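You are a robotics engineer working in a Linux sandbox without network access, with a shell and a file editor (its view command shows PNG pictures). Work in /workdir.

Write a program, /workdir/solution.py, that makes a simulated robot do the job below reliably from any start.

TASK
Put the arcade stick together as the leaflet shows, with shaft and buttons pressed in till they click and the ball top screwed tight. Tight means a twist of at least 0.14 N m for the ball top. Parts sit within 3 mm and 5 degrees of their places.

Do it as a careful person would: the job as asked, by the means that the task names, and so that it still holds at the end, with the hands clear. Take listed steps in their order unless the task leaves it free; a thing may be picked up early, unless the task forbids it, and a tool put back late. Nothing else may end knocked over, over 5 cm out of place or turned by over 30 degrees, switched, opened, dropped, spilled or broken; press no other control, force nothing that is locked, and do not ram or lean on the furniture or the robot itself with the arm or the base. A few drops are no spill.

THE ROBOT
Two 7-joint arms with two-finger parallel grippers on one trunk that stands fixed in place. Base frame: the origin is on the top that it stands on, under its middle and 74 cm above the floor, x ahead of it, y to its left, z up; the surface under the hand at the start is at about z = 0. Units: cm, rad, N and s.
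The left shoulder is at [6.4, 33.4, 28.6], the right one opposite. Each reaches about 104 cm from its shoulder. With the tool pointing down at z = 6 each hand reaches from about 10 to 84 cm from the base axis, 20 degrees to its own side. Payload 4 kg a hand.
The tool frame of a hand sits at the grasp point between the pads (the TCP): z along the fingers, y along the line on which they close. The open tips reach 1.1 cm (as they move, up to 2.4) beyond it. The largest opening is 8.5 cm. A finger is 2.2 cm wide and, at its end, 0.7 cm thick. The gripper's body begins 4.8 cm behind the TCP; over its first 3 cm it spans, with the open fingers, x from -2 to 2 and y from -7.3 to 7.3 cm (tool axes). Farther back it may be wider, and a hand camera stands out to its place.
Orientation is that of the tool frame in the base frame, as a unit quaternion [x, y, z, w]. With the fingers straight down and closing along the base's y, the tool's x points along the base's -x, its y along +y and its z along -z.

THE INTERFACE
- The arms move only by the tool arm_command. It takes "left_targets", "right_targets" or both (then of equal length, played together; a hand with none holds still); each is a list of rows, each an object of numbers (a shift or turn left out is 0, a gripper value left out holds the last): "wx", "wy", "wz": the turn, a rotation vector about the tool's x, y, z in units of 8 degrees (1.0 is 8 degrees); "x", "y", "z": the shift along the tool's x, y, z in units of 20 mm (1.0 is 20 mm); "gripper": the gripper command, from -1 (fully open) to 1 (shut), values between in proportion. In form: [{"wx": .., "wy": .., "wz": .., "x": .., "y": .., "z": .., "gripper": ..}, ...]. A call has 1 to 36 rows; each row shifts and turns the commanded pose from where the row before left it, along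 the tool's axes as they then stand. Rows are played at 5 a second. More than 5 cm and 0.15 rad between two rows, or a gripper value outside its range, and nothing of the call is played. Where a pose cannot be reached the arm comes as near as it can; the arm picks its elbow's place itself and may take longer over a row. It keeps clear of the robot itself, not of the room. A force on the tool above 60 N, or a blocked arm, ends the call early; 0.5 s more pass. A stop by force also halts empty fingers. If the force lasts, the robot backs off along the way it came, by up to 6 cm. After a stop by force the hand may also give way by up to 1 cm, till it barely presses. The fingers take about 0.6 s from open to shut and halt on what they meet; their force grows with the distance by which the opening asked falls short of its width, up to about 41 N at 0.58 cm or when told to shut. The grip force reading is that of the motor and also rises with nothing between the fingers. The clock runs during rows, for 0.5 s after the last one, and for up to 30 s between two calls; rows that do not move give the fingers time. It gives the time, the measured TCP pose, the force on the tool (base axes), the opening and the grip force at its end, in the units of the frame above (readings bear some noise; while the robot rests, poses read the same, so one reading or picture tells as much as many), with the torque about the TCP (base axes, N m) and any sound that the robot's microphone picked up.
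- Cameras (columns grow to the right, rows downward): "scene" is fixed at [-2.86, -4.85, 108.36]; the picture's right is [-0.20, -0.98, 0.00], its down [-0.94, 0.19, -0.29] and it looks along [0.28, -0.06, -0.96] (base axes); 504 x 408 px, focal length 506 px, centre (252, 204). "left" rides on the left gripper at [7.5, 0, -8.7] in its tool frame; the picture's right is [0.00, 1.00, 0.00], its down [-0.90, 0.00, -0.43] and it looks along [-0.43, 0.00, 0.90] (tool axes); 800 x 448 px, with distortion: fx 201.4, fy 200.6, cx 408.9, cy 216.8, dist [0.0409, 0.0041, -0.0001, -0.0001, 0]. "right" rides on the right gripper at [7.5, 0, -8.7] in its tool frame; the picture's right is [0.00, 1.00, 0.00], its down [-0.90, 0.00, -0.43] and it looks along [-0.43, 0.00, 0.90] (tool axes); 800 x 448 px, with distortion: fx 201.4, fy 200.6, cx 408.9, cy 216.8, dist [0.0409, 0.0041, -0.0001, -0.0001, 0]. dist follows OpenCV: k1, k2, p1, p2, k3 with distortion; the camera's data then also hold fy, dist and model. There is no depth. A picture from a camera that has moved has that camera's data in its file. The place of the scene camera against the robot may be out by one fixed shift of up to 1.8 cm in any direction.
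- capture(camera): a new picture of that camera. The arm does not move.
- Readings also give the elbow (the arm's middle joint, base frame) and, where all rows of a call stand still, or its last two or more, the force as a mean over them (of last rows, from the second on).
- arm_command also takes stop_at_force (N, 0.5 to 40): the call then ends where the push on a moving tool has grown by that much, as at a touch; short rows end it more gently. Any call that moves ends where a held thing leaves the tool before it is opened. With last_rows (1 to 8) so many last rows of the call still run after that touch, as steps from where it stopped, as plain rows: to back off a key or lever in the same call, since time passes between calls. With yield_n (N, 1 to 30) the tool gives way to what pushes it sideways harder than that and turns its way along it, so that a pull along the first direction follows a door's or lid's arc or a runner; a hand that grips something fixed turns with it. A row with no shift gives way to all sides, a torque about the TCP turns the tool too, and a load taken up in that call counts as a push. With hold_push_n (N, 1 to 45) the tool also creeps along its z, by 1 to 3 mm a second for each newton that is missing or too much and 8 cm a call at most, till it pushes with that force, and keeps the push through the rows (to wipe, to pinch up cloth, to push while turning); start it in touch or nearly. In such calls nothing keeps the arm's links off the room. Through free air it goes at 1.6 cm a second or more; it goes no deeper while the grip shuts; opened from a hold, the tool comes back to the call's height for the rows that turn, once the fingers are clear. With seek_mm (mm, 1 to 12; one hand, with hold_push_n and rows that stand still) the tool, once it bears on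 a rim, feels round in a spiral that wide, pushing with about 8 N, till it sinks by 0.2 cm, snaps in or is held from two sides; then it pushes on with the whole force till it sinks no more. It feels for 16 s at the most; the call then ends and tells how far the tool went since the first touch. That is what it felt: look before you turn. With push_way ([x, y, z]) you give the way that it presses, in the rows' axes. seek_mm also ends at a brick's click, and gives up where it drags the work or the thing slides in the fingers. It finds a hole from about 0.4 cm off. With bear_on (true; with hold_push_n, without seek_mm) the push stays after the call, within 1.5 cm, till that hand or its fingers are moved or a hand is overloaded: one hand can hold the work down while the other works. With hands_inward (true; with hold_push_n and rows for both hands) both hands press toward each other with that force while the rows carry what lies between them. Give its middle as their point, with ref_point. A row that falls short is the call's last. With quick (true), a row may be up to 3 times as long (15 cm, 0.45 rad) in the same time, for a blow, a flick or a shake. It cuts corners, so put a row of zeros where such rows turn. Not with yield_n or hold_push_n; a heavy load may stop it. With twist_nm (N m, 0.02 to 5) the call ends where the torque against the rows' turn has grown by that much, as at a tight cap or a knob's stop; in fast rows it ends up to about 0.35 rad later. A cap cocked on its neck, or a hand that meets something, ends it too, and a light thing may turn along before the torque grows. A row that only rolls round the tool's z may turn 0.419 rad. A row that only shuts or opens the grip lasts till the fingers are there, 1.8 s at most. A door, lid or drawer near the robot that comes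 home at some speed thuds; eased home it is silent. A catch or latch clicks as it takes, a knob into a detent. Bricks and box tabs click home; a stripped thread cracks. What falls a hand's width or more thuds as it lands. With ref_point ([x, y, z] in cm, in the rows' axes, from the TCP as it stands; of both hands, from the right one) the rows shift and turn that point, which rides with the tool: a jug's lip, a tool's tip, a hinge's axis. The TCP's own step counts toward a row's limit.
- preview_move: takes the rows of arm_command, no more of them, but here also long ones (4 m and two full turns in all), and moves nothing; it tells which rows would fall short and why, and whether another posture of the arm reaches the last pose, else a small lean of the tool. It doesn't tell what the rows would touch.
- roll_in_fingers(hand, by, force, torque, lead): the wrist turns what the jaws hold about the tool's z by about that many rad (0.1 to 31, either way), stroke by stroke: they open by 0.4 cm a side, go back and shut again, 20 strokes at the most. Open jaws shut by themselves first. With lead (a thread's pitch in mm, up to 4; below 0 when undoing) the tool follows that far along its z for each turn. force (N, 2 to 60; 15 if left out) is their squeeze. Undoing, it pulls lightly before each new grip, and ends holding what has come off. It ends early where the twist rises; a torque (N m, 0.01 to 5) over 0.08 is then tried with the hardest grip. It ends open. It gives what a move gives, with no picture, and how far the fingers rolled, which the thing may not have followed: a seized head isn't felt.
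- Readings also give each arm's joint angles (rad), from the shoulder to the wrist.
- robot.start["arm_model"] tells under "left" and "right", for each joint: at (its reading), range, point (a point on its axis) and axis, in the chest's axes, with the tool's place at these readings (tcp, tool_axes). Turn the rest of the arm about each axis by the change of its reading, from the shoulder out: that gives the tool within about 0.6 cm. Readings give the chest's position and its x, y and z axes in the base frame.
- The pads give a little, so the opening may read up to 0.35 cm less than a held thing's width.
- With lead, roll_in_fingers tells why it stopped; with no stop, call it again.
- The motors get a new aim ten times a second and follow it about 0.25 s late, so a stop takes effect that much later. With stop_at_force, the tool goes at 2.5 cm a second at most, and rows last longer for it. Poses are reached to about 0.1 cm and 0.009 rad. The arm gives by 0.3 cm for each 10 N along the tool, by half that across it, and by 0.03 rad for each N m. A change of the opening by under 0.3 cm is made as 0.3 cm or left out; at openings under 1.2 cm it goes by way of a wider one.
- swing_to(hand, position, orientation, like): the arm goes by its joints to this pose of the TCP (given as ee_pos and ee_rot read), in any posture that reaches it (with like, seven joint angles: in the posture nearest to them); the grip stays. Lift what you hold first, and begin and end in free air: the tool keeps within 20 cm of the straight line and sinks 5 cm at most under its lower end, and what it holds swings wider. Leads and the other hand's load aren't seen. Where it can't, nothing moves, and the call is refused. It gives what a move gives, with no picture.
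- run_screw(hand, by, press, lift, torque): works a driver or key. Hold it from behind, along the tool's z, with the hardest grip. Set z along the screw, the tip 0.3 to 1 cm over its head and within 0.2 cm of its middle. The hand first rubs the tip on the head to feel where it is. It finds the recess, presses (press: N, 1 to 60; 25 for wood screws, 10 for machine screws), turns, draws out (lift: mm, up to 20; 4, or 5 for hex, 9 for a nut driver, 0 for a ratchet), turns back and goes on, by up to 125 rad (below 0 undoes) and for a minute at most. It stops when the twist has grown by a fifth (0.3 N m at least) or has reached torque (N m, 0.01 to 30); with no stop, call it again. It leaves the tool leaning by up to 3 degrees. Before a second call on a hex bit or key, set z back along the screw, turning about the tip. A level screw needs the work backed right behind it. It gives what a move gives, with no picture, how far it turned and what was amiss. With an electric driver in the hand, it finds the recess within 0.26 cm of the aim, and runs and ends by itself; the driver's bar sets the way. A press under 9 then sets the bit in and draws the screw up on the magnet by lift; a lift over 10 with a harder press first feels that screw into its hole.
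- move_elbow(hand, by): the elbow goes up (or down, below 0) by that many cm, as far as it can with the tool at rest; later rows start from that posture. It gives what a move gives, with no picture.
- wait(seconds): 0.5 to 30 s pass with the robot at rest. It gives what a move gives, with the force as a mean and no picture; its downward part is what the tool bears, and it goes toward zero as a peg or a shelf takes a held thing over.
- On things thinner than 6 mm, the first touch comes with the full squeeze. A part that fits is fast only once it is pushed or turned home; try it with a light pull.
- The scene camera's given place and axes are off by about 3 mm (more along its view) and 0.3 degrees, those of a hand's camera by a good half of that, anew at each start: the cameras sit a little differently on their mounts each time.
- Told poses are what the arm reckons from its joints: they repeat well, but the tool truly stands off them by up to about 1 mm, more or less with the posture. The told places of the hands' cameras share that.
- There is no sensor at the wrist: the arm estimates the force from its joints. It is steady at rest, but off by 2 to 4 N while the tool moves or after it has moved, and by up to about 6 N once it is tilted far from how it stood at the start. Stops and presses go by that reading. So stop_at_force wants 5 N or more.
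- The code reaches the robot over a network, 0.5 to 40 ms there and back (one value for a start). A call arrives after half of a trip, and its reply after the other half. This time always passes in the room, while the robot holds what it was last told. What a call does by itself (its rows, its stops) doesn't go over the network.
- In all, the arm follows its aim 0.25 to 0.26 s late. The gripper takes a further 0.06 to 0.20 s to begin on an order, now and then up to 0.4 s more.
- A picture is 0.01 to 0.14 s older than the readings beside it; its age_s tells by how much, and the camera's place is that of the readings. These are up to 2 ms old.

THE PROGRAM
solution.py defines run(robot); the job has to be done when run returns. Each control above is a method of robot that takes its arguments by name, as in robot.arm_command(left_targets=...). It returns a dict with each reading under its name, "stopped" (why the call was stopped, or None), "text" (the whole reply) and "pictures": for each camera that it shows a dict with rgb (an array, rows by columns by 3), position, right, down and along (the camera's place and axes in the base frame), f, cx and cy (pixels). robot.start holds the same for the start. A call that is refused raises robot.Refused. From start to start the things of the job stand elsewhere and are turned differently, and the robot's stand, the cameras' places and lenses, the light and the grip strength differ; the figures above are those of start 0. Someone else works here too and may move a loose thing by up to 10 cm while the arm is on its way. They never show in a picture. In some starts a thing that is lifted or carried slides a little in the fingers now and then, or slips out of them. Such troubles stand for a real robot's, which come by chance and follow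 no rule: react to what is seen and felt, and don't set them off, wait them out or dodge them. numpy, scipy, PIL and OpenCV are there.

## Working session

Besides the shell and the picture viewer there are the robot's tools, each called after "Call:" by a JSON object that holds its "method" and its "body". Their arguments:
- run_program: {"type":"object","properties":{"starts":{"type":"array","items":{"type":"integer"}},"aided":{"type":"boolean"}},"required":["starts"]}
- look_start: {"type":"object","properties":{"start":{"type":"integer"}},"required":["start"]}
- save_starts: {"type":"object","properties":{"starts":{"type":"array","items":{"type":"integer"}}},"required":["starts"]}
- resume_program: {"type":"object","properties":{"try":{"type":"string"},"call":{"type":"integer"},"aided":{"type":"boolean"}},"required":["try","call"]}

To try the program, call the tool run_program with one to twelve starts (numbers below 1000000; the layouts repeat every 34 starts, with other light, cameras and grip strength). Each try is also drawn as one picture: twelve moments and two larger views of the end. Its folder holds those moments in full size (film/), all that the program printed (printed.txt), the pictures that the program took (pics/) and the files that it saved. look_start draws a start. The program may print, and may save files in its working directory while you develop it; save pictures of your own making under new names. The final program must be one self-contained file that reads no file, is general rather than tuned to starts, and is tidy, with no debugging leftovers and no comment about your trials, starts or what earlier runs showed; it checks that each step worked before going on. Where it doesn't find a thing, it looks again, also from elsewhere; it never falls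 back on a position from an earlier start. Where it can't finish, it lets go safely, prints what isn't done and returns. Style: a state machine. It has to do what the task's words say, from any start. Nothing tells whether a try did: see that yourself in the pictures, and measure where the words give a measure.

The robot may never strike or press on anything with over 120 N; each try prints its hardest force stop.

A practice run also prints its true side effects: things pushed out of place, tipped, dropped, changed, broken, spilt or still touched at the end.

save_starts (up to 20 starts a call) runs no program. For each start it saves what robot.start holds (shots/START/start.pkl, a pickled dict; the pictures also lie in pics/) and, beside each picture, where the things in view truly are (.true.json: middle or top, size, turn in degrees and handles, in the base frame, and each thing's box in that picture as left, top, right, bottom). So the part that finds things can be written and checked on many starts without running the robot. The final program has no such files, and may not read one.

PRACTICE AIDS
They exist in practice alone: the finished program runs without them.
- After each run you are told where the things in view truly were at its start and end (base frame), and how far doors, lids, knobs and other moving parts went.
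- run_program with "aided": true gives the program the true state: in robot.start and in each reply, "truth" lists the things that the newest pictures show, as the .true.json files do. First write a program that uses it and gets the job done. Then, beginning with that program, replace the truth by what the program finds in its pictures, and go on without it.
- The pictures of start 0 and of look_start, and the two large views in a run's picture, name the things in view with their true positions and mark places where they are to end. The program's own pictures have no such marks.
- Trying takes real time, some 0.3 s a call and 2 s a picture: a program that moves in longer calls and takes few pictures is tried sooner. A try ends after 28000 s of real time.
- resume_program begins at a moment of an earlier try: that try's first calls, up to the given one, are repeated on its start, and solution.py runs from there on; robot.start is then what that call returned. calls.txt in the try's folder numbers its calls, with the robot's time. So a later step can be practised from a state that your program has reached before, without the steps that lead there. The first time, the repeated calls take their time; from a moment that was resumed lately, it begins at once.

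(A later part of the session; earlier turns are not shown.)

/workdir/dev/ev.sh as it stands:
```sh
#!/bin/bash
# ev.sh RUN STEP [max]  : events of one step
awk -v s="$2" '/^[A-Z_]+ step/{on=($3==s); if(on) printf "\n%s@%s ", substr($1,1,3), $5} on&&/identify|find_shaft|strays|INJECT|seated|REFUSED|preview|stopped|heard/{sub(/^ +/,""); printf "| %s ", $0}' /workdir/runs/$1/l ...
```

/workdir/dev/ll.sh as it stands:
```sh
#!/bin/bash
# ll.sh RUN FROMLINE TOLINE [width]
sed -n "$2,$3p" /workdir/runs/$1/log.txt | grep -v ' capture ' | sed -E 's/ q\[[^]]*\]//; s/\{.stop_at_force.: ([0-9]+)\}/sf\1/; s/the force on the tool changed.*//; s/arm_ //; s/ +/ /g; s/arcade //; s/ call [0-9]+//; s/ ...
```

Call:
{"method": "run_program", "body": {"starts": [62,63,64,65,66,67,41,47,55,56,57,58], "aided": true}}

```text
start 62: the program ran to its end; ended at 700 s after 350 calls; force stops 0; side effects: none; picture: runs/025_start62/film.png
truly, at the start (base frame, cm): shaft sleeve middle [46.5, 29.0, 1.9], turned 141.0 degrees; dust collar middle [10.6, 19.0, 0.6], turned -72.0 degrees; large arcade button middle [47.0, -4.9, 1.4], turned -11.0 degrees; large arcade button middle [13.1, 7.7, 1.4], turned 41.0 degrees; large arcade button middle [57.0, -19.7, 1.4], turned 139.0 degrees; large arcade button middle [38.4, -38.1, 1.4], turned -179.0 degrees; large arcade button middle [8.6, -13.5, 1.4], turned 128.0 degrees; large arcade button middle [23.7, -13.0, 1.4], turned 78.0 degrees; large arcade button middle [41.7, -22.3, 1.4], turned -67.0 degrees; large arcade button middle [18.3, -25.8, 1.4], turned -62.0 degrees; small arcade button middle [46.7, 12.9, 1.4], turned -90.0 degrees; small arcade button middle [20.7, 36.0, 1.4], turned 47.0 degrees; lever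 shaft middle [33.3, 43.4, 4.5], turned 111.0 degrees; ball top middle [33.3, 31.1, 2.7], turned -101.0 degrees; arcade stick case middle [33.5, 6.4, 2.9], turned -90.0 degrees; leaflet middle [61.2, 12.2, 13.3], turned -91.0 degrees
truly, at the end (base frame, cm): shaft sleeve middle [32.3, 15.6, 7.7], turned 125.0 degrees; dust collar middle [32.4, 15.7, 6.4], turned -90.0 degrees; large arcade button middle [47.0, -4.9, 1.4], turned -11.0 degrees; large arcade button middle [13.1, 7.7, 1.4], turned 41.0 degrees; large arcade button middle [57.0, -19.7, 1.4], turned 139.0 degrees; large arcade button middle [38.4, -38.1, 1.4], turned -179.0 degrees; large arcade button middle [8.6, -13.5, 1.4], turned 128.0 degrees; large arcade button middle [23.7, -13.0, 1.4], turned 78.0 degrees; large arcade button middle [41.7, -22.3, 1.4], turned -67.0 degrees; large arcade button middle [18.3, -25.8, 1.4], turned -62.0 degrees; small arcade button middle [46.7, 12.9, 1.4], turned -90.0 degrees; small arcade button middle [20.7, 36.0, 1.4], turned 47.0 degrees; ball top middle [32.3, 15.6, 11.4], turned 151.0 degrees; peg board middle [32.5, 37.2, 1.3], turned -69.0 degrees; leaflet middle [61.4, 11.8, 13.3], turned -91.0 degrees
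The arcade stick is put together.
fitted 14 sim 700 real 2080 0sur 11los 12los 12see 12cho 12ins 12aim 12gra 12car 13los 13see 13sur 13cho 13ins 13aim 13cho 13ins 13aim 13gra 13car 13set 13cho 13ins 13aim 13gra 13car 13set 13cho 13ins 13aim 13gra 13car 13set 13cho 13ins 13aim 13gra 13car 13car 13car 13car 13set 13cho 13ins 13aim 13gra 13car 13set 13cho 13ins 1

start 63: the program ran to its end; ended at 659 s after 317 calls; force stops 0; side effects: none; picture: runs/025_start63/film.png
truly, at the start (base frame, cm): shaft sleeve middle [44.4, 17.6, 2.9], turned 106.0 degrees; dust collar middle [43.5, 23.7, 1.6], turned -42.0 degrees; large arcade button middle [38.8, -32.4, 1.4], turned 177.0 degrees; large arcade button middle [18.5, -21.6, 1.4], turned 155.0 degrees; large arcade button middle [30.3, -43.9, 1.4], turned 133.0 degrees; large arcade button middle [25.0, -25.7, 1.4], turned -156.0 degrees; large arcade button middle [46.2, -22.6, 1.4], turned 150.0 degrees; large arcade button middle [37.2, -23.2, 1.4], turned -154.0 degrees; large arcade button middle [39.8, -39.0, 1.4], turned -96.0 degrees; large arcade button middle [15.9, -38.4, 1.4], turned 126.0 degrees; small arcade button middle [41.1, 37.0, 1.4], turned 49.0 degrees; small arcade button middle [47.7, 6.0, 1.4], turned 123.0 degrees; lever shaft middle [45.6, 29.8, 4.5], turned 91.0 degrees; ball top middle [23.7, 19.1, 1.7], turned 55.0 degrees; arcade stick case middle [33.5, -3.6, 2.9], turned -90.0 degrees; leaflet middle [62.4, -3.6, 13.3], turned -90.0 degrees
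truly, at the end (base frame, cm): shaft sleeve middle [36.2, 9.2, 6.4], turned 133.0 degrees; dust collar middle [32.3, 5.6, 6.4], turned -54.0 degrees; large arcade button middle [38.8, -32.4, 1.4], turned 177.0 degrees; large arcade button middle [18.5, -21.6, 1.4], turned 155.0 degrees; large arcade button middle [30.3, -43.9, 1.4], turned 133.0 degrees; large arcade button middle [25.0, -25.7, 1.4], turned -156.0 degrees; large arcade button middle [46.2, -22.6, 1.4], turned 150.0 degrees; large arcade button middle [37.2, -23.2, 1.4], turned -154.0 degrees; large arcade button middle [39.8, -39.0, 1.4], turned -96.0 degrees; large arcade button middle [15.9, -38.4, 1.4], turned 126.0 degrees; small arcade button middle [41.1, 37.0, 1.4], turned 49.0 degrees; small arcade button middle [47.7, 6.0, 1.4], turned 123.0 degrees; ball top middle [32.3, 5.6, 11.4], turned -74.0 degrees; peg board middle [42.7, 24.2, 1.3], turned -89.0 degrees
The arcade stick is put together.
fitted 14 sim 659 real 1881 0sur 10los 10see 10sur 10cho 10ins 10aim 10gra 10car 11cho 11ins 11los 12los 12see 12cho 12ins 12cho 12ins 12aim 12gra 12car 12ali 12car 12ali 12ins 13cho 13ins 13aim 13cho 13ins 13aim 13cho 13sur 13cho 13ins 13aim 13car 13ali 13ins 13thr 13car 13los 13see 13cho 13ins 13aim 13aim 13aim 13gra 13car 1

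start 64: the program ran to its end; ended at 626 s after 303 calls; force stops 0; side effects: none; picture: runs/025_start64/film.png
truly, at the start (base frame, cm): shaft sleeve middle [13.5, 12.3, 1.9], turned -102.0 degrees; dust collar middle [33.9, 16.4, 1.6], turned 76.0 degrees; large arcade button middle [43.9, -45.4, 1.4], turned 175.0 degrees; large arcade button middle [44.7, -38.0, 1.4], turned 96.0 degrees; large arcade button middle [20.4, -38.8, 1.4], turned -101.0 degrees; large arcade button middle [13.6, 1.7, 1.4], turned -36.0 degrees; large arcade button middle [11.6, -24.9, 1.4], turned -157.0 degrees; large arcade button middle [45.6, -25.4, 1.4], turned -15.0 degrees; large arcade button middle [27.2, -43.6, 1.4], turned 69.0 degrees; large arcade button middle [11.0, -16.3, 1.4], turned -56.0 degrees; small arcade button middle [23.2, 18.9, 1.4], turned -123.0 degrees; small arcade button middle [56.6, 28.9, 1.4], turned -148.0 degrees; lever shaft middle [37.6, 27.0, 4.5], turned 90.0 degrees; ball top middle [30.0, 38.2, 1.7], turned -164.0 degrees; leaflet middle [61.8, -0.2, 13.3], turned -88.0 degrees; arcade stick case middle [33.5, -3.6, 2.9], turned -90.0 degrees
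truly, at the end (base frame, cm): shaft sleeve middle [32.3, 5.6, 7.7], turned -130.0 degrees; dust collar middle [32.3, 5.7, 6.4], turned 87.0 degrees; large arcade button middle [43.9, -45.4, 1.4], turned 175.0 degrees; large arcade button middle [44.7, -38.0, 1.4], turned 96.0 degrees; large arcade button middle [20.4, -38.8, 1.4], turned -101.0 degrees; large arcade button middle [13.6, 1.7, 1.4], turned -36.0 degrees; large arcade button middle [11.6, -24.9, 1.4], turned -157.0 degrees; large arcade button middle [45.6, -25.4, 1.4], turned -15.0 degrees; large arcade button middle [27.2, -43.6, 1.4], turned 69.0 degrees; large arcade button middle [11.0, -16.3, 1.4], turned -56.0 degrees; small arcade button middle [23.2, 18.9, 1.4], turned -123.0 degrees; small arcade button middle [56.6, 28.9, 1.4], turned -148.0 degrees; ball top middle [32.3, 5.6, 11.4], turned -135.0 degrees; peg board middle [34.6, 21.5, 1.3], turned -90.0 degrees
The arcade stick is put together.
fitted 14 sim 626 real 1927 0sur 11los 11see 11cho 11ins 11aim 11gra 11car 12los 12see 12sur 12cho 12ins 12aim 12gra 12car 13cho 13ins 13aim 13set 13los 13see 13sur 13cho 13ins 13aim 13set 13cho 13ins 13aim 13aim 13set 13cho 13ins 13aim 13set 13cho 13ins 13aim

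start 65: the program ran to its end; ended at 455 s after 191 calls; force stops 0; side effects: none; picture: runs/025_start65/film.png
truly, at the start (base frame, cm): shaft sleeve middle [40.7, 5.1, 1.9], turned 71.0 degrees; dust collar middle [22.4, 9.6, 0.6], turned -79.0 degrees; large arcade button middle [32.4, -45.5, 1.4], turned -75.0 degrees; large arcade button middle [24.6, -40.9, 1.4], turned -109.0 degrees; large arcade button middle [35.6, -37.9, 1.4], turned 16.0 degrees; large arcade button middle [14.5, -41.9, 1.4], turned -115.0 degrees; large arcade button middle [49.0, -17.6, 1.4], turned -112.0 degrees; large arcade button middle [40.0, -44.6, 1.4], turned 5.0 degrees; large arcade button middle [51.6, -53.3, 1.4], turned -159.0 degrees; large arcade button middle [48.6, -30.7, 1.4], turned 29.0 degrees; small arcade button middle [60.0, 10.0, 1.4], turned 113.0 degrees; small arcade button middle [28.0, 22.9, 1.4], turned 54.0 degrees; lever shaft middle [40.3, 23.0, 4.5], turned 93.0 degrees; ball top middle [47.5, -8.2, 1.7], turned -46.0 degrees; peg board middle [37.6, 17.3, 1.3], turned -87.0 degrees; leaflet middle [62.7, -15.7, 13.3], turned -90.0 degrees
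truly, at the end (base frame, cm): shaft sleeve middle [32.3, -4.4, 7.7], turned 57.0 degrees; dust collar middle [32.3, -4.4, 6.4], turned -94.0 degrees; large arcade button middle [32.4, -45.5, 1.4], turned -75.0 degrees; large arcade button middle [24.6, -40.9, 1.4], turned -109.0 degrees; large arcade button middle [35.6, -37.9, 1.4], turned 16.0 degrees; large arcade button middle [14.5, -41.9, 1.4], turned -115.0 degrees; large arcade button middle [49.0, -17.6, 1.4], turned -112.0 degrees; large arcade button middle [40.0, -44.6, 1.4], turned 5.0 degrees; large arcade button middle [51.6, -53.3, 1.4], turned -159.0 degrees; large arcade button middle [48.6, -30.7, 1.4], turned 29.0 degrees; small arcade button middle [60.0, 10.0, 1.4], turned 113.0 degrees; small arcade button middle [28.0, 22.9, 1.4], turned 54.0 degrees; lever shaft middle [32.3, -4.4, 7.1], turned -32.0 degrees; ball top middle [32.3, -4.4, 11.4], turned 2.0 degrees; leaflet middle [62.7, -15.7, 13.3], turned -90.0 degrees; peg board middle [37.7, 17.3, 1.3], turned -87.0 degrees
The arcade stick is put together.
fitted 14 sim 455 real 1512 0sur 13cho 13ins 13aim 13los 13see 13cho 13ins 13aim 13gra 13car 13set 13cho 13ins 13aim 13rec 13cho 13ins 13rec 13cho 13ins 13aim 13gra 13car 13set 13cho 13ins 13aim 13gra 13car

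start 66: the program ran to its end; ended at 491 s after 314 calls; force stops 0; side effects: none; picture: runs/025_start66/film.png
truly, at the start (base frame, cm): shaft sleeve middle [46.5, -2.3, 1.9], turned -99.0 degrees; dust collar middle [16.0, 20.4, 0.6], turned 161.0 degrees; large arcade button middle [22.2, -27.3, 1.4], turned 30.0 degrees; large arcade button middle [51.6, -42.8, 1.4], turned 91.0 degrees; large arcade button middle [10.0, -21.5, 1.4], turned -138.0 degrees; large arcade button middle [43.3, -45.6, 1.4], turned 160.0 degrees; large arcade button middle [48.8, -14.1, 1.4], turned 18.0 degrees; large arcade button middle [28.0, -45.2, 1.4], turned 19.0 degrees; large arcade button middle [16.8, -18.1, 1.4], turned 20.0 degrees; large arcade button middle [38.9, -30.7, 1.4], turned 57.0 degrees; small arcade button middle [15.3, 13.4, 1.4], turned -15.0 degrees; small arcade button middle [46.4, 33.4, 1.4], turned 101.0 degrees; lever shaft middle [40.2, 29.6, 4.5], turned 93.0 degrees; ball top middle [51.2, 18.1, 1.7], turned 134.0 degrees; peg board middle [37.4, 24.0, 1.3], turned -87.0 degrees; leaflet middle [62.4, -8.6, 13.3], turned -90.0 degrees
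truly, at the end (base frame, cm): shaft sleeve middle [46.5, -2.3, 1.9], turned -99.0 degrees; dust collar middle [16.0, 20.4, 0.6], turned 161.0 degrees; large arcade button middle [22.2, -27.3, 1.4], turned 30.0 degrees; large arcade button middle [51.6, -42.8, 1.4], turned 91.0 degrees; large arcade button middle [10.0, -21.5, 1.4], turned -138.0 degrees; large arcade button middle [43.3, -45.6, 1.4], turned 160.0 degrees; large arcade button middle [48.8, -14.1, 1.4], turned 18.0 degrees; large arcade button middle [28.0, -45.2, 1.4], turned 19.0 degrees; large arcade button middle [16.8, -18.1, 1.4], turned 20.0 degrees; large arcade button middle [38.9, -30.7, 1.4], turned 57.0 degrees; small arcade button middle [15.3, 13.4, 1.4], turned -15.0 degrees; small arcade button middle [46.4, 33.4, 1.4], turned 101.0 degrees; lever shaft middle [32.4, 0.8, 7.0], turned -119.0 degrees; ball top middle [51.2, 18.1, 1.7], turned 134.0 degrees; peg board middle [37.4, 24.0, 1.3], turned -88.0 degrees; leaflet middle [62.4, -8.6, 13.3], turned -90.0 degrees
Stopping: too many tries to choose
Not done: metal shaft, black sleeve, black dust collar, red ball top
fitted 10 sim 491 real 1351 0sur 10los 10see 10sur 10cho 10ins 10aim 10gra 10car 10car 10ali 10see 10sur 10cho 10ins 10cho 10ins 10cho 10ins 10aim 10aim 10cho 10sur 10cho 10ins 10cho 10ins 10cho 10ins 10cho 10sur 10cho 10ins 10cho 10ins 10cho 10ins 10cho 10sur 10cho 10ins 10cho 10ins 10cho 10ins 10cho 10see 10sur 10cho 10ins 1

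start 67: the program ran to its end; ended at 400 s after 270 calls; force stops 0; side effects: none; picture: runs/025_start67/film.png
truly, at the start (base frame, cm): shaft sleeve middle [43.7, 42.8, 1.9], turned -101.0 degrees; dust collar middle [52.5, 37.1, 0.6], turned -9.0 degrees; large arcade button middle [38.8, -34.1, 1.4], turned -21.0 degrees; large arcade button middle [26.6, -19.2, 1.4], turned -177.0 degrees; large arcade button middle [52.1, -28.7, 1.4], turned 48.0 degrees; large arcade button middle [47.5, -21.2, 1.4], turned -72.0 degrees; large arcade button middle [13.7, -15.1, 1.4], turned -1.0 degrees; large arcade button middle [38.3, -44.4, 1.4], turned -164.0 degrees; large arcade button middle [20.9, -23.3, 1.4], turned -85.0 degrees; large arcade button middle [47.2, -36.4, 1.4], turned -133.0 degrees; small arcade button middle [17.9, 1.7, 1.4], turned -104.0 degrees; small arcade button middle [31.3, 44.0, 1.4], turned -157.0 degrees; lever shaft middle [41.7, 35.2, 4.5], turned 96.0 degrees; ball top middle [33.7, 34.0, 2.7], turned -126.0 degrees; leaflet middle [58.7, 5.7, 13.3], turned -95.0 degrees; peg board middle [39.3, 29.4, 1.3], turned -84.0 degrees
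truly, at the end (base frame, cm): shaft sleeve middle [43.7, 42.8, 1.9], turned -101.0 degrees; dust collar middle [52.5, 37.1, 0.6], turned -9.0 degrees; large arcade button middle [38.8, -34.1, 1.4], turned -21.0 degrees; large arcade button middle [26.6, -19.2, 1.4], turned -177.0 degrees; large arcade button middle [52.1, -28.7, 1.4], turned 48.0 degrees; large arcade button middle [47.5, -21.2, 1.4], turned -72.0 degrees; large arcade button middle [13.7, -15.1, 1.4], turned -1.0 degrees; large arcade button middle [38.3, -44.4, 1.4], turned -164.0 degrees; large arcade button middle [20.9, -23.3, 1.4], turned -85.0 degrees; large arcade button middle [47.2, -36.4, 1.4], turned -133.0 degrees; small arcade button middle [17.9, 1.7, 1.4], turned -104.0 degrees; small arcade button middle [31.3, 44.0, 1.4], turned -157.0 degrees; ball top middle [33.7, 34.0, 2.7], turned -126.0 degrees; peg board middle [39.3, 29.4, 1.3], turned -84.0 degrees
Stopping: too many tries to choose
Not done: metal shaft, black sleeve, black dust collar, red ball top
fitted 10 sim 400 real 1099 0sur 10los 10see 10sur 10cho 10ins 10cho 10ins 10cho 10ins 10cho 10sur 10cho 10ins 10cho 10ins 10cho 10ins 10cho 10sur 10cho 10ins 10cho 10ins 10aim 10cho 10ins 10cho 10sur 10cho 10ins 10cho 10ins 10aim 10cho 10ins 10cho 10see 10sur 10cho 10ins 10aim 10cho 10ins 10aim 10gra 10rec 10cho 10ins 10aim 1

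start 41: the program ran to its end; ended at 500 s after 219 calls; force stops 0; side effects: none; picture: runs/025_start41/film.png
truly, at the start (base frame, cm): shaft sleeve middle [2.5, 8.0, 2.9], turned -55.0 degrees; dust collar middle [-5.8, 18.5, 1.6], turned -99.0 degrees; large arcade button middle [12.7, -24.8, 1.4], turned -57.0 degrees; large arcade button middle [27.8, -39.1, 1.4], turned -138.0 degrees; large arcade button middle [50.3, -33.1, 1.4], turned -26.0 degrees; large arcade button middle [37.2, -26.6, 1.4], turned -105.0 degrees; large arcade button middle [47.1, -13.8, 1.4], turned 74.0 degrees; large arcade button middle [51.4, -22.9, 1.4], turned -40.0 degrees; large arcade button middle [38.7, -48.6, 1.4], turned 27.0 degrees; large arcade button middle [43.0, -18.7, 1.4], turned -55.0 degrees; small arcade button middle [10.9, -13.2, 1.4], turned -99.0 degrees; small arcade button middle [19.8, 19.7, 1.4], turned -171.0 degrees; lever shaft middle [0.9, 21.8, 4.5], turned 133.0 degrees; ball top middle [5.7, 14.5, 2.7], turned 53.0 degrees; leaflet middle [50.2, 6.1, 13.3], turned -45.0 degrees; arcade stick case middle [26.2, -7.1, 2.9], turned -45.0 degrees
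truly, at the end (base frame, cm): dust collar middle [18.8, -1.5, 6.4], turned -157.0 degrees; large arcade button middle [12.7, -24.8, 1.4], turned -57.0 degrees; large arcade button middle [27.8, -39.1, 1.4], turned -138.0 degrees; large arcade button middle [50.3, -33.1, 1.4], turned -26.0 degrees; large arcade button middle [37.2, -26.6, 1.4], turned -105.0 degrees; large arcade button middle [47.1, -13.8, 1.4], turned 74.0 degrees; large arcade button middle [51.4, -22.9, 1.4], turned -40.0 degrees; large arcade button middle [38.7, -48.6, 1.4], turned 27.0 degrees; large arcade button middle [43.0, -18.7, 1.4], turned -55.0 degrees; small arcade button middle [10.9, -13.2, 1.4], turned -99.0 degrees; small arcade button middle [19.8, 19.7, 1.4], turned -171.0 degrees; ball top middle [18.9, -1.5, 11.4], turned -47.0 degrees; leaflet middle [50.2, 6.1, 13.3], turned -45.0 degrees
The arcade stick is put together.
fitted 14 sim 500 real 1614 0sur 11los 11see 11sur 11cho 11ins 11cho 11ins 11aim 11gra 11car 11set 11cho 11ins 11aim 11gra 11car 12los 12see 12sur 12cho 12ins 12aim 12gra 12car

start 47: the program ran to its end; ended at 845 s after 546 calls; force stops 0; side effects: none; picture: runs/025_start47/film.png
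truly, at the start (base frame, cm): shaft sleeve middle [46.2, 3.5, 1.9], turned 18.0 degrees; dust collar middle [15.2, 17.8, 0.6], turned -173.0 degrees; large arcade button middle [48.1, -24.7, 1.4], turned 90.0 degrees; large arcade button middle [40.4, -26.0, 1.4], turned -38.0 degrees; large arcade button middle [29.9, -25.7, 1.4], turned 104.0 degrees; large arcade button middle [48.0, -2.2, 1.4], turned -162.0 degrees; large arcade button middle [54.2, -30.5, 1.4], turned -144.0 degrees; large arcade button middle [38.2, -40.5, 1.4], turned -73.0 degrees; large arcade button middle [30.1, -35.4, 1.4], turned -14.0 degrees; small arcade button middle [16.6, 0.2, 1.4], turned -61.0 degrees; small arcade button middle [49.5, 29.3, 1.4], turned 136.0 degrees; lever shaft middle [38.0, 30.9, 4.5], turned 78.0 degrees; ball top middle [27.9, 38.7, 1.6], turned -148.0 degrees; leaflet middle [62.4, -3.5, 13.3], turned -90.0 degrees; arcade stick case middle [33.5, -3.6, 2.9], turned -90.0 degrees; peg board middle [33.9, 26.2, 1.3], turned -102.0 degrees
truly, at the end (base frame, cm): shaft sleeve middle [32.3, 5.6, 7.7], turned -7.0 degrees; dust collar middle [32.3, 5.6, 6.4], turned 152.0 degrees; large arcade button middle [10.4, -19.4, 1.4], turned -129.0 degrees; large arcade button middle [48.1, -24.7, 1.4], turned 90.0 degrees; large arcade button middle [40.4, -26.0, 1.4], turned -38.0 degrees; large arcade button middle [29.9, -25.7, 1.4], turned 104.0 degrees; large arcade button middle [48.0, -2.2, 1.4], turned -162.0 degrees; large arcade button middle [54.2, -30.5, 1.4], turned -144.0 degrees; large arcade button middle [38.2, -40.5, 1.4], turned -73.0 degrees; large arcade button middle [30.1, -35.4, 1.4], turned -14.0 degrees; small arcade button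 middle [16.6, 0.2, 1.4], turned -61.0 degrees; small arcade button middle [49.5, 29.3, 1.4], turned 136.0 degrees; lever shaft middle [32.3, 5.6, 7.0], turned -155.0 degrees; ball top middle [9.8, -9.9, 1.7], turned 0.0 degrees; peg board middle [33.9, 26.2, 1.3], turned -102.0 degrees
Stopping: too many tries to carry
Not done: red ball top
fitted 13 sim 844 real 2599 0sur 10los 10see 10sur 10cho 10ins 10cho 10ins 10aim 10gra 10car 10set 10cho 10ins 10aim 10gra 10car 11los 13set 13los 13see 13sur 13aim 13set 13aim 13set 13aim 13set 13aim 13car 13car 13car 13set 13aim 13car 13set 13aim 13car 13set 13aim 13car 13set 13aim 13aim 13car 13set 13aim 13car 13set 13aim 1

start 55: the program ran to its end; ended at 686 s after 338 calls; force stops 0; side effects: none; picture: runs/025_start55/film.png
truly, at the start (base frame, cm): shaft sleeve middle [25.7, 36.4, 1.9], turned 97.0 degrees; dust collar middle [55.5, 42.6, 0.6], turned -8.0 degrees; large arcade button middle [43.1, -27.7, 1.4], turned -9.0 degrees; large arcade button middle [34.3, -28.4, 1.4], turned -86.0 degrees; large arcade button middle [41.5, -15.6, 1.4], turned -125.0 degrees; large arcade button middle [21.4, -38.7, 1.4], turned 84.0 degrees; large arcade button middle [39.5, -36.7, 1.4], turned 61.0 degrees; large arcade button middle [47.6, -4.5, 1.4], turned 87.0 degrees; large arcade button middle [19.6, -14.9, 1.4], turned -33.0 degrees; large arcade button middle [21.4, -30.7, 1.4], turned -146.0 degrees; small arcade button middle [16.6, 14.6, 1.4], turned 4.0 degrees; small arcade button middle [25.8, 44.5, 1.4], turned -25.0 degrees; lever shaft middle [41.0, 38.3, 4.5], turned 76.0 degrees; ball top middle [34.6, 41.7, 2.7], turned -115.0 degrees; arcade stick case middle [33.5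, 6.4, 2.9], turned -90.0 degrees; leaflet middle [62.3, 1.9, 13.3], turned -93.0 degrees
truly, at the end (base frame, cm): shaft sleeve middle [32.3, 15.6, 7.7], turned 50.0 degrees; dust collar middle [32.3, 15.6, 6.4], turned -55.0 degrees; large arcade button middle [43.1, -27.7, 1.4], turned -9.0 degrees; large arcade button middle [34.3, -28.4, 1.4], turned -86.0 degrees; large arcade button middle [41.5, -15.6, 1.4], turned -125.0 degrees; large arcade button middle [21.4, -38.7, 1.4], turned 84.0 degrees; large arcade button middle [39.5, -36.7, 1.4], turned 61.0 degrees; large arcade button middle [47.6, -4.5, 1.4], turned 87.0 degrees; large arcade button middle [19.6, -14.9, 1.4], turned -33.0 degrees; large arcade button middle [21.4, -30.7, 1.4], turned -146.0 degrees; small arcade button middle [16.6, 14.6, 1.4], turned 4.0 degrees; small arcade button middle [25.8, 44.5, 1.4], turned -25.0 degrees; ball top middle [32.3, 15.6, 11.4], turned 63.0 degrees; peg board middle [36.7, 33.7, 1.3], turned -104.0 degrees
The arcade stick is put together.
fitted 14 sim 686 real 2013 0sur 12los 12see 12cho 12ins 12aim 12gra 12car 13los 13see 13sur 13cho 13ins 13aim 13gra 13car 13set 13cho 13ins 13aim 13gra 13car 13set 13cho 13ins 13aim 13gra 13car 13set 13cho 13ins 13aim 13cho 13ins 13aim 13gra 13car 13set 13cho 13ins 13aim 13gra 13car 13car 13car 13car 13set 13cho 13ins 13aim 1

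start 56: the program ran to its end; ended at 627 s after 390 calls; force stops 0; side effects: none; picture: runs/025_start56/film.png
truly, at the start (base frame, cm): shaft sleeve middle [5.5, 22.5, 1.9], turned -2.0 degrees; dust collar middle [37.8, -0.7, 0.6], turned 68.0 degrees; large arcade button middle [28.5, -23.5, 1.4], turned -116.0 degrees; large arcade button middle [19.1, -30.8, 1.4], turned -116.0 degrees; large arcade button middle [32.2, -32.1, 1.4], turned -131.0 degrees; large arcade button middle [25.6, -38.3, 1.4], turned 33.0 degrees; large arcade button middle [-2.6, -24.6, 1.4], turned -42.0 degrees; large arcade button middle [35.5, -22.4, 1.4], turned -113.0 degrees; large arcade button middle [41.8, -31.7, 1.4], turned -81.0 degrees; small arcade button middle [8.6, -3.9, 1.4], turned -15.0 degrees; small arcade button middle [38.9, 18.5, 1.4], turned -173.0 degrees; lever shaft middle [30.8, 31.4, 4.5], turned 99.0 degrees; ball top middle [-0.9, 19.8, 1.7], turned -79.0 degrees; leaflet middle [52.4, -3.6, 13.3], turned -90.0 degrees; arcade stick case middle [23.5, -3.6, 2.9], turned -90.0 degrees
truly, at the end (base frame, cm): shaft sleeve middle [5.5, 22.5, 1.9], turned -2.0 degrees; dust collar middle [37.8, -0.7, 0.6], turned 68.0 degrees; large arcade button middle [12.9, -50.4, 1.4], turned -131.0 degrees; large arcade button middle [28.5, -23.5, 1.4], turned -116.0 degrees; large arcade button middle [19.1, -30.8, 1.4], turned -116.0 degrees; large arcade button middle [32.2, -32.1, 1.4], turned -131.0 degrees; large arcade button middle [25.6, -38.3, 1.4], turned 33.0 degrees; large arcade button middle [-2.6, -24.6, 1.4], turned -42.0 degrees; large arcade button middle [35.5, -22.4, 1.4], turned -113.0 degrees; large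 arcade button middle [41.8, -31.7, 1.4], turned -81.0 degrees; small arcade button middle [8.6, -3.9, 1.4], turned -15.0 degrees; small arcade button middle [38.9, 18.5, 1.4], turned -173.0 degrees; lever shaft middle [38.6, 36.5, 0.5], turned -162.0 degrees; ball top middle [-0.9, 19.8, 1.7], turned -79.0 degrees; peg board middle [24.9, 28.1, 1.3], turned -93.0 degrees
Stopping: too many tries to choose
Not done: metal shaft, black sleeve, black dust collar, red ball top
fitted 10 sim 627 real 1682 0sur 10los 10see 10sur 10cho 10ins 10cho 10ins 10cho 10ins 10aim 10gra 10rec 10cho 10ins 10aim 10aim 10gra 10rec 10cho 10ins 10aim 10gra 10rec 10cho 10ins 10aim 10gra 10car 10set 10cho 10ins 10aim 10gra 10car 10see 10sur 10cho 10ins 10rec 10cho 10ins 10rec 10cho 10ins 10aim 10gra 10car 10set 10cho 1

start 57: the program ran to its end; ended at 590 s after 402 calls; force stops 0; side effects: stick sleeve on the floor; picture: runs/025_start57/film.png
truly, at the start (base frame, cm): shaft sleeve middle [33.5, 36.0, 0.7], turned 3.0 degrees; dust collar middle [57.7, 28.3, 0.6], turned 32.0 degrees; large arcade button middle [7.8, -21.6, 1.4], turned 165.0 degrees; large arcade button middle [15.4, -15.9, 1.4], turned -123.0 degrees; large arcade button middle [39.5, -42.5, 1.4], turned -91.0 degrees; large arcade button middle [32.2, -23.5, 1.4], turned -56.0 degrees; large arcade button middle [39.0, -26.4, 1.4], turned -107.0 degrees; large arcade button middle [55.9, -31.1, 1.4], turned -131.0 degrees; large arcade button middle [19.0, -44.0, 1.4], turned -82.0 degrees; large arcade button middle [25.0, -22.7, 1.4], turned 32.0 degrees; small arcade button middle [29.1, 20.7, 1.4], turned -19.0 degrees; small arcade button middle [11.3, 5.2, 1.4], turned 102.0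 degrees; lever shaft middle [41.5, 30.9, 4.5], turned 90.0 degrees; ball top middle [23.5, 20.5, 1.7], turned -63.0 degrees; leaflet middle [59.9, -4.1, 13.3], turned -93.0 degrees; peg board middle [38.5, 25.4, 1.3], turned -90.0 degrees
truly, at the end (base frame, cm): dust collar middle [57.7, 28.3, 0.6], turned 32.0 degrees; large arcade button middle [7.8, -21.6, 1.4], turned 165.0 degrees; large arcade button middle [15.4, -15.9, 1.4], turned -123.0 degrees; large arcade button middle [39.5, -42.5, 1.4], turned -91.0 degrees; large arcade button middle [32.2, -23.5, 1.4], turned -56.0 degrees; large arcade button middle [39.0, -26.4, 1.4], turned -107.0 degrees; large arcade button middle [55.9, -31.1, 1.4], turned -131.0 degrees; large arcade button middle [19.0, -44.0, 1.4], turned -82.0 degrees; large arcade button middle [25.0, -22.7, 1.4], turned 32.0 degrees; small arcade button middle [29.1, 20.7, 1.4], turned -19.0 degrees; small arcade button middle [11.3, 5.2, 1.4], turned 102.0 degrees; lever shaft middle [32.3, 5.6, 7.1], turned 147.0 degrees; ball top middle [23.5, 20.5, 1.7], turned -63.0 degrees; peg board middle [38.5, 25.4, 1.3], turned -90.0 degrees
Stopping: too many tries to survey
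Not done: black sleeve, black dust collar, red ball top
fitted 11 sim 590 real 1624 0sur 10los 10see 10sur 10cho 10ins 10cho 10ins 10aim 10aim 10gra 10car 10set 10cho 10ins 10aim 10gra 10car 10set 10cho 10ins 10aim 10gra 10car 10set 10cho 10ins 10aim 10gra 10car 10set 10cho 10ins 10aim 10gra 10car 10car 10see 10sur 10cho 10ins 10aim 10gra 10car 11set 11los 11see 11sur 11cho 11ins 1

start 58: the program ran to its end; ended at 453 s after 291 calls; force stops 0; side effects: none; picture: runs/025_start58/film.png
truly, at the start (base frame, cm): shaft sleeve middle [14.4, 9.5, 1.9], turned 96.0 degrees; dust collar middle [7.9, 7.3, 0.6], turned 179.0 degrees; large arcade button middle [14.4, -19.4, 1.4], turned -148.0 degrees; large arcade button middle [24.2, -29.4, 1.4], turned 4.0 degrees; large arcade button middle [33.8, -32.7, 1.4], turned -101.0 degrees; large arcade button middle [15.9, -50.3, 1.4], turned -44.0 degrees; large arcade button middle [20.9, -39.3, 1.4], turned -129.0 degrees; large arcade button middle [50.2, -37.8, 1.4], turned -4.0 degrees; large arcade button middle [29.1, -45.5, 1.4], turned 175.0 degrees; small arcade button middle [13.7, 16.7, 1.4], turned 88.0 degrees; small arcade button middle [40.8, 20.4, 1.4], turned 123.0 degrees; lever shaft middle [32.0, 29.2, 4.5], turned 101.0 degrees; ball top middle [42.9, -4.6, 1.7], turned 30.0 degrees; leaflet middle [57.4, -8.6, 13.3], turned -90.0 degrees; arcade stick case middle [28.5, -8.6, 2.9], turned -90.0 degrees
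truly, at the end (base frame, cm): shaft sleeve middle [12.4, 9.4, 1.9], turned 100.0 degrees; dust collar middle [7.9, 7.3, 0.6], turned 179.0 degrees; large arcade button middle [14.4, -19.4, 1.4], turned -148.0 degrees; large arcade button middle [24.2, -29.4, 1.4], turned 4.0 degrees; large arcade button middle [33.8, -32.7, 1.4], turned -101.0 degrees; large arcade button middle [15.9, -50.3, 1.4], turned -44.0 degrees; large arcade button middle [20.9, -39.3, 1.4], turned -129.0 degrees; large arcade button middle [50.2, -37.8, 1.4], turned -4.0 degrees; large arcade button middle [4.6, -42.9, 1.4], turned -55.0 degrees; large arcade button middle [29.1, -45.5, 1.4], turned 175.0 degrees; small arcade button middle [13.7, 16.7, 1.4], turned 88.0 degrees; small arcade button middle [40.8, 20.4, 1.4], turned 123.0 degrees; lever shaft middle [13.7, 8.4, 0.4], turned 10.0 degrees; ball top middle [42.9, -4.6, 1.7], turned 30.0 degrees; peg board middle [30.1, 23.2, 1.3], turned -79.0 degrees; leaflet middle [57.4, -8.6, 13.3], turned -90.0 degrees
Stopping: too many tries to choose
Not done: metal shaft, black sleeve, black dust collar, red ball top
fitted 10 sim 453 real 1279 0sur 10los 10see 10sur 10cho 10ins 10aim 10gra 10car 10los 10see 10sur 10cho 10ins 10cho 10ins 10cho 10ins 10cho 10sur 10cho 10ins 10aim 10aim 10cho 10ins 10cho 10ins 10cho 10sur 10cho 10ins 10cho 10ins 10cho 10ins 10cho 10sur 10cho 10ins 10cho 10ins 10cho 10ins 10cho 10see 10sur 10cho 10ins 10cho 1
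```

```bash
cd /workdir; echo 63; dev/ev.sh 025_start63 11 20 230; echo 66; grep -n "^[A-Z_]* step 10" runs/025_start66/log.txt | head -24 | tr '\n' ';' | sed 's/ step 10 call//g'
```

```text
63
INS@85 | black small mid[47.56 6.03 1.4 ] ax[0. 0. 1.] s0.73~ small err[-0.14 0.03 -0. ] tilt 0 
INS@88 | black sleeve mid[44.31 17.61 2.9 ] ax[0. 0. 1.] s0.83~ shaft sleeve err[-0.09 0.01 -0. ] tilt 0 
AIM@91 | black sleeve mid[44.32 17.61 2.9 ] ax[0. 0. 1.] s0.84~ shaft sleeve err[-0.08 0.01 -0. ] tilt 0 
CAR@97 | INJECT row 8 of 10 
LOS@99 | refine: seated s0.36 dz -0.20 ~ lever shaft err[-0.02 0.04 0.4 ] tilt 0 
CHE@102 | refine: seated s0.22 dz 0.04 ~ lever shaft err[0.02 -0.05 0.64] tilt 0 | refine: seated s0.37 dz 0.05 ~ lever shaft err[-0.01 0.12 0.65] tilt 0 
66
27:CHOOSE 17 t=21;37:INSPECT 26 t=35;42:AIM 29 t=38;47:GRASP 32 t=41;52:CARRY 36 t=48;55:LOST 38 t=51;57:SEEK 39 t=53;66:SURVEY 49 t=63;89:CHOOSE 65 t=84;91:INSPECT 65 t=84;95:AIM 68 t=94;99:GRASP 71 t=96;103:CARRY 74 t=101;105:ALIGN 76 t=106;111:CARRY 78 t=106;113:ALIGN 80 t=108;119:INSERT 82 t=109;127:PRESS 89 t=125;132:SEEK 93 t=131;142:SURVEY 104 t=148;166:CHOOSE 121 t=173;176:INSPECT 130 t=186;179:CHOOSE 133 t=190;181:INSPECT 133 t=190;
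```

```bash
cd /workdir; cat src/10_head.py | sed -n 1,103p; cat src/20_job.py
```

```text
"""Puts the arcade stick together as its leaflet shows.

The file runs from what is known to what is done: the job and its parts, the
hand cameras, finding things in pictures, planning grips and paths, driving an
arm, and last the state machine. Units are cm, rad and N, in the base frame.
"""
import re
from collections import Counter, namedtuple
from contextlib import suppress
from dataclasses import dataclass, replace
from enum import Enum, auto
from itertools import cycle, islice

import cv2
import numpy as np
from scipy.optimize import least_squares
from scipy.spatial.transform import Rotation

# ------------------------------------------------------------------ geometry

UP = np.array([0.0, 0.0, 1.0])
Pose = namedtuple("Pose", "p R")


def unit(v):
    return v / np.maximum(np.linalg.norm(v, axis=-1, keepdims=True), 1e-9)


def wrap(angle):
    return (angle + np.pi) % (2 * np.pi) - np.pi


def angle_between(a, b):
    return np.arccos(np.clip(np.sum(a * b, -1), -1, 1))


def turn(vector):
    return Rotation.from_rotvec(vector).as_matrix()


def turn_between(a, b):
    return Rotation.from_matrix(a.R.T @ b.R).magnitude()


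def axes_about(z, toward=(0.3, 0.5, 0.8)):
    """Right-handed axes with this z, and x as near to a direction as can be."""
    y = unit(np.cross(z, np.asarray(toward) + 1e-6))
    return np.c_[np.cross(y, z), y, z]


def tool_axes(yaw, pitch=0.0):
    """Fingers down and closing level; a positive pitch raises the camera."""
    c, s, cp, sp = np.broadcast_arrays(np.cos(yaw), np.sin(yaw), np.cos(pitch), np.sin(pitch))
    return np.stack([-c * cp, -s, -c * sp, -s * cp, c, -s * sp, sp, 0 * c, -cp], -1).reshape(*c.shape, 3, 3)


def yaw_pitch(R):
    return np.arctan2(-R[..., 0, 1], R[..., 1, 1]), np.arctan2(R[..., 2, 0], -R[..., 2, 2])


def raised(pose, height):
    return Pose(pose.p + height * UP, pose.R)


def carried(points, pose):
    """Where points of the tool frame are at a pose, or at each of a row of poses."""
    return points @ np.swapaxes(pose.R, -1, -2) + pose.p[..., None, :]


def grid(*axes):
    """All combinations of the given coordinates, one point to a row."""
    return np.stack(np.meshgrid(*axes, indexing="ij"), -1).reshape(-1, len(axes)).astype(float)


def span(low, high, step):
    return np.linspace(low, high, int(np.ceil(abs(high - low) / step - 1e-9)) + 1)


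def block(xs, ys, zs, step=1.5):
    """Points that fill a box."""
    return grid(span(*xs, step), span(*ys, step), span(*zs, step))


def circle(radius, count):
    a = np.arange(count) * 2 * np.pi / count
    return radius * np.c_[np.cos(a), np.sin(a), np.zeros(count)]


class Frame(namedtuple("Frame", "x y yaw")):
    """Where a flat-standing thing is: its own x runs right, its y to the back."""

    @property
    def R(self):
        c, s = np.cos(self.yaw), np.sin(self.yaw)
        return np.array([[c, -s, 0], [s, c, 0], [0, 0, 1]])

    def world(self, points):
        return np.asarray(points, float) @ self.R.T + (self.x, self.y, 0)

    def local(self, points):
        return (np.asarray(points, float) - (self.x, self.y, 0)) @ self.R


# ----------------------------------------------------- the job and its parts


@dataclass(frozen=True, eq=False, repr=False)
class Shape:
    """A round part, measured from the middle of its foot along its axis."""
    name: str
    profile: tuple      # outline from foot to top, as (radius, height)
    grip: float         # height at which the pads take it
    width: float        # its width there
    bite: float         # how far the tips reach past that height
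    slant: float        # most degrees between fingers and axis while it is put in
    bore: float = 0.0   # radius of the hole right through it
    floor: float = -99  # the tips have to stay above this height of the part
    play: float = 0.35  # how far the fingers' gap may differ from the width

    @property
    def height(self):
        return self.profile[-1][1]

    @property
    def radius(self):
        return max(r for r, _ in self.profile)


LARGE = Shape("large button", ((1.41, 0), (1.48, .14), (1.48, 2.02), (1.7, 2.02), (1.54, 2.31),
                               (1.12, 2.31), (1.12, 2.7), (0.98, 2.8)),
              grip=2.2, width=3.4, bite=1.15, slant=16)
SMALL = Shape("small button", ((1.11, 0), (1.18, .14), (1.18, 2.02), (1.4, 2.02), (1.24, 2.31),
                               (0.88, 2.31), (0.88, 2.7), (0.74, 2.8)),
              grip=2.2, width=2.8, bite=1.15, slant=16)
SHAFT = Shape("shaft", ((.33, 0), (.45, .2), (.45, 6.2), (.3, 6.2), (.3, 6.9)),
              grip=5.3, width=0.9, bite=1.1, slant=60)
IN_HOLDER = replace(SHAFT, profile=((.98, 0), (.98, 1.55), (.47, 1.55), *SHAFT.profile[2:]))
SLEEVE = Shape("sleeve", ((.68, 0), (.68, 3.8)),
               grip=3.0, width=1.4, bite=0.9, slant=16, bore=0.5)
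COLLAR = Shape("dust collar", ((1.88, 0), (1.88, .15), (1.1, .3), (1.1, 1.1)),
               grip=0.9, width=2.1, bite=0.45, slant=16, bore=0.8, floor=0.3)
BY_RIM = replace(COLLAR, grip=0.08, width=3.75, bite=0.55, slant=-99, floor=-99)
BALL = Shape("ball top", tuple((1.75 * np.sin(a), 1.65 - 1.75 * np.cos(a)) for a in np.linspace(0.34, np.pi, 12)),
             grip=1.65, width=3.5, bite=1.15, slant=1)
BALL_RIM = 1.71     # its gloss hides the last bit of its radius
PLAIN = ("black", "white")      # a spot of one of these may be a shade or glint of one that comes later

PANEL = 5.8                 # height of the case's panel
SUNK = (5.0, 4.3)           # how low a button may reach that lies askew in a hole
LEVER = (-9.2, -1.2)        # the shaft's socket on the panel
STUD = 10.55                # height of the top of the fitted shaft


@dataclass(frozen=True, eq=False)
class Step:
    """What goes where on the panel, and the heights of its foot on the way in."""
    shape: Shape
    colour: str
    place: tuple
    mouth: float = PANEL            # where it meets what it goes into or onto
    entry: float = PANEL - 0.6      # how far the hand leads it
    caught: float = PANEL - 0.35    # from where on it can no longer be stray
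    foot: float = 3.8               # where it ends


STEPS = (
    Step(SMALL, "white", (6.8, 6.8)), Step(SMALL, "black", (10.8, 6.8)),
    Step(LARGE, "red", (-1.2, -0.8)), Step(LARGE, "yellow", (2.9, 0.6)),
    Step(LARGE, "green", (7.0, 0.6)), Step(LARGE, "blue", (11.1, -0.1)),
    Step(LARGE, "green", (-1.2, -5.0)), Step(LARGE, "blue", (2.9, -3.6)),
    Step(LARGE, "red", (7.0, -3.6)), Step(LARGE, "yellow", (11.1, -4.3)),
    Step(SHAFT, "metal", LEVER, entry=4.4, caught=5.1, foot=3.65),
    Step(SLEEVE, "black", LEVER, mouth=STUD, entry=PANEL + 0.1, caught=7.0, foot=PANEL),
    Step(COLLAR, "black", LEVER, mouth=STUD, entry=PANEL + 0.1, caught=7.0, foot=PANEL),
    Step(BALL, "red", LEVER, mouth=STUD, entry=STUD - 0.45, caught=STUD + 0.25, foot=9.75))
HOLES = {step: 1.5 if step.shape is LARGE else 1.2 for step in STEPS if step.place != LEVER}

# The leaflet leans back on its stand. Its drawings, as (darkness, corners on the sheet).
LEAFLET_LEAN = np.radians(30)
LEAFLET_TOP = 26.5
LEAFLET_INK = (
    (1.0, ((4.9, 1.6), (15.1, 1.6), (15.1, 8.4), (4.9, 8.4))),
    (1.0, ((-15.4, 4.2), (-7.2, 1.7), (-5, 6.7), (-13.3, 9.2))),
    (1.0, ((-19.4, 21.3), (-12.6, 19.3), (-11, 23.3), (-17.7, 25.2))),
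    (0.5, ((0.8, 21.3), (7.4, 19.3), (9.1, 23.3), (2.5, 25.2))),
    (0.5, ((10.8, 21.3), (17.4, 19.3), (19.1, 23.3), (12.5, 25.2))),
    (0.4, ((-10, 19), (-3, 19), (-2.2, 22), (-10, 24.2))),
    (0.4, ((-17.5, 10), (-10, 10), (-10, 14), (-15.5, 15.4))),
    (0.4, ((-8.4, 10), (0, 10), (0, 14.5), (-5.6, 16))),
    (0.4, ((1.3, 10), (10, 10), (10, 15), (4.4, 16.6))),
    (0.4, ((12, 10), (20, 10), (20, 13.5), (14.3, 15))))

# The wooden board that holds the shaft, with its holder and pegs as (x, y, radius, top).
BOARD = (8.4, 5.45, 1.0)
HOLDER = (-5.6, 2.75, 0.95, 2.6)
PEGS = ((0.0, 2.75, 0.4, 2.1), (5.6, 2.0, 0.3, 1.7))


@dataclass(eq=False)
class Part:
    """A loose part. Until it has been seen from close by, its shape is a guess."""
    shape: Shape
    colour: str
    foot: np.ndarray
    axis: np.ndarray
    score: float = 0.0
    sure: bool = False

    @property
    def middle(self):
        return self.foot + self.axis * self.shape.height / 2

    @property
    def in_holder(self):
        return self.shape is SHAFT and self.axis[2] > 0.99 and abs(self.foot[2] - BOARD[2]) < 0.3

    @property
    def on_panel(self):
        return self.middle[2] > PANEL - 0.8

    @property
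    def pivot(self):
        return self.foot + self.axis * self.shape.grip

    def turned_to(self, axis):
        return replace(self, foot=self.pivot - axis * self.shape.grip, axis=axis)

    def reversed(self):
        return replace(self, foot=self.foot + self.axis * self.shape.height, axis=-self.axis)

    def lowered(self, by):
        return replace(self, foot=self.foot - by * self.axis)

    def rings(self):
        """Circles of points round the part, from its foot to its top."""
        return [self.foot + circle(r, 12) @ axes_about(self.axis).T + z * self.axis for r, z in self.shape.profile]

    def in_tool(self, pose):
        return replace(self, foot=(self.foot - pose.p) @ pose.R, axis=self.axis @ pose.R)

    def in_base(self, pose):
        return replace(self, foot=pose.p + pose.R @ self.foot, axis=pose.R @ self.axis)


def tip_reach(gap):
    """How far the fingertips reach past the TCP at an opening."""
    return 1.1 + 5.7 * (np.sqrt(1 - (gap / 11.4 - 0.105) ** 2) - 0.766)


def finger_blocks(gap):
    """The pads, and the links behind them, as convex sets of points in the tool frame."""
    tip, half = tip_reach(gap), gap / 2
    pad = np.r_[block((-1.1, 1.1), (half, half + 0.8), (tip - 1, tip), 1.1),
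                block((-1.1, 1.1), (half, half + 1.2), (tip - 3.8, tip - 2.4), 1.3)]
    link = np.r_[block((-1.4, 1.4), (half, half + 3), (tip - 5.3, tip - 4.3)),
                 block((-2, 2), (1.2, max(6.4, half + 3.1)), (-7.8, -5.4))]
    return [pad, pad * (1, -1, 1)], [link, link * (1, -1, 1)]


PALM = np.r_[block((-2, 2), (-3, 3), (-7, -5.4)), block((-3.8, 3.8), (-3.8, 3.8), (-10.5, -7), 1.9)]
HAND_BODY = np.r_[PALM, block((-5.6, 6.5), (-2, 2), (-12.2, -8.3), 2),
                  block((6.5, 10), (-1.5, 1.5), (-12, -8), 1.8),
                  block((3.5, 8.3), (-4.5, 4.5), (-17, -14), 2.3),
                  np.concatenate([circle(4.2, 12) + z * UP for z in span(-31, -9, 2.5)])]

# The robot's own fixtures on the table.
ARM_BASES = ((6.0, 33.0), (6.0, -33.0))
ARM_BASE_RADIUS = 4.8
MAST_FOOT = np.r_[circle(5.3, 16), circle(5.3, 16) + 4.6 * UP]
MAST_BRACKET = block((-12, 6), (-3.1, 3.1), (0, 11.2), 3)
MAST_AXIS = (0.65, -0.15)   # its x at z = 0, and how it leans
MAST_POLE = block((-9, 1.2), (-2.1, 2.1), (11, 45), 2)
FURNITURE = 25.0            # how high things beside the table are taken to stand
```

```bash
cd /workdir; dev/ll.sh 025_start66 89 134 200
```

```text
CHOOSE step 10 t=84
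 grip left cost 21.5 p[40.25 12.76 2.87] yp[-90. -25.] open 3.1
INSPECT step 10 t=84
 67 94.0 l n27 p[40.2 12.79 12.89] y-89.9/-25.0/-0.2 F[3 1 1] g3.08 
 grip left cost 9.8 p[40.48 13.65 2.84] yp[-90. -30.] open 3.1
AIM step 10 t=94
 70 96.1 l n5 p[40.49 13.66 7.08] y-90.0/-29.8/-0.1 F[3 0 1] g3.08 
 grip left cost 9.4 p[40.5 13.63 2.84] yp[-90. -30.] open 3.1
GRASP step 10 t=96
 72 97.1 l n1 p[40.51 13.65 7.11] y-90.0/-29.8/0.0 F[3 0 1] g3.08 
 73 99.6 l n10 p[40.48 13.62 2.86] y-90.0/-29.8/-0.1 F[2 0 2] g3.08 sf8 
 74 100.8 l n1 p[40.48 13.63 2.86] y-90.0/-29.8/-0.1 F[2 0 3] g0.88 
CARRY step 10 t=101
 76 105.6 l n21 p[30.63 -1.06 13.91] y-135.0/60.0/0.2 F[5 2 -5] g0.88 
ALIGN step 10 t=106
 77 106.5 l n2 p[32.03 -2.48 13.91] y-135.0/59.9/0.2 F[4 0 -5] g0.88 
 find_load: foot [-3.71 0. 4.92]->[-3.86 0.07 5.23] slant 60.1->56.2 s0.31 ~ lever shaft err[0.06 -0.16 0.49] tilt 179
 fit_case: [33.52 -8.59] 270.10 true [33.5, -8.6] -90.0 met 1.00
 aim [30.69 -0.9 10.51]
CARRY step 10 t=106
 80 108.1 l n4 p[30.67 -0.88 14.36] y-135.0/56.5/-0.1 F[6 0 -4] g0.88 
ALIGN step 10 t=108
 81 109.0 l n2 p[32.19 -2.27 14.31] y-135.0/56.5/-0.1 F[5 1 -3] g0.88 
 find_load: foot [-3.86 0.07 5.23]->[-3.9 0.1 5.23] slant 56.2->56.3 s0.33 ~ lever shaft err[0.11 -0.09 0.42] tilt 176
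 fit_case: [33.51 -8.58] 270.09 true [33.5, -8.6] -90.0 met 0.99
 aim [30.68 -0.88 10.54]
INSERT step 10 t=109
 83 110.5 l n4 p[30.71 -0.94 14.32] y-135.1/56.5/-0.1 F[4 0 -5] g0.88 
 84 112.3 l n6 p[30.69 -0.85 12.4 ] y-135.0/56.5/-0.1 F[4 1 -3] g0.88 sf7 
 85 114.2 l n9 p[30.74 -0.88 11.56] y-135.0/56.7/-0.0 F[5 0 -2] g0.88 sf7 stopped in row 7 (left hand): 
 86 121.3 l n4 p[30.93 -0.79 9.99] y-133.9/56.6/-0.5 F[6 1 -3] g0.88 {'hold_push_n': 10, 'seek_mm': 4} the left tool went since the first touch: [0.24, 0.12, -1.56] | stopped in row 4 (left hand): it 
 87 122.6 l n4 p[30.97 -0.8 9.61] y-133.5/57.7/-0.2 F[1 3 19] g0.88 {'hold_push_n': 25} 
 88 124.0 l n1 p[30.96 -0.81 9.59] y-133.6/57.8/-0.2 F[4 0 -3] g1.76 
 89 125.1 l n3 p[30.99 -0.75 12.11] y-134.1/56.4/-0.2 F[5 0 -6] g1.76 
PRESS step 10 t=125
 90 126.8 l n3 p[31.41 -0.28 15. ] y-134.0/56.5/-0.2 F[4 0 -6] g0.00 
 91 128.5 l n6 p[31.42 -0.29 13. ] y-134.0/56.5/-0.3 F[4 1 -4] g0.00 sf8 
 92 129.9 l n4 p[31.13 -0.74 11.61] y-134.2/56.6/0.1 F[-1 -7 12] g0.00 {'hold_push_n': 25} 
 93 131.0 l n3 p[31.67 0.07 14.36] y-133.8/56.3/-0.6 F[5 -1 -4] g0.00 
SEEK step 10 t=131
 94 132.5 l n5 p[31.67 0.1 16.03] y-133.8/56.3/-0.6 F[4 0 -5] g0.00 sf30 
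 96 139.9 l n34 p[33.56 -11.56 20.98] y7.2/-0.0/0.3 F[1 0 0] g8.48 
```

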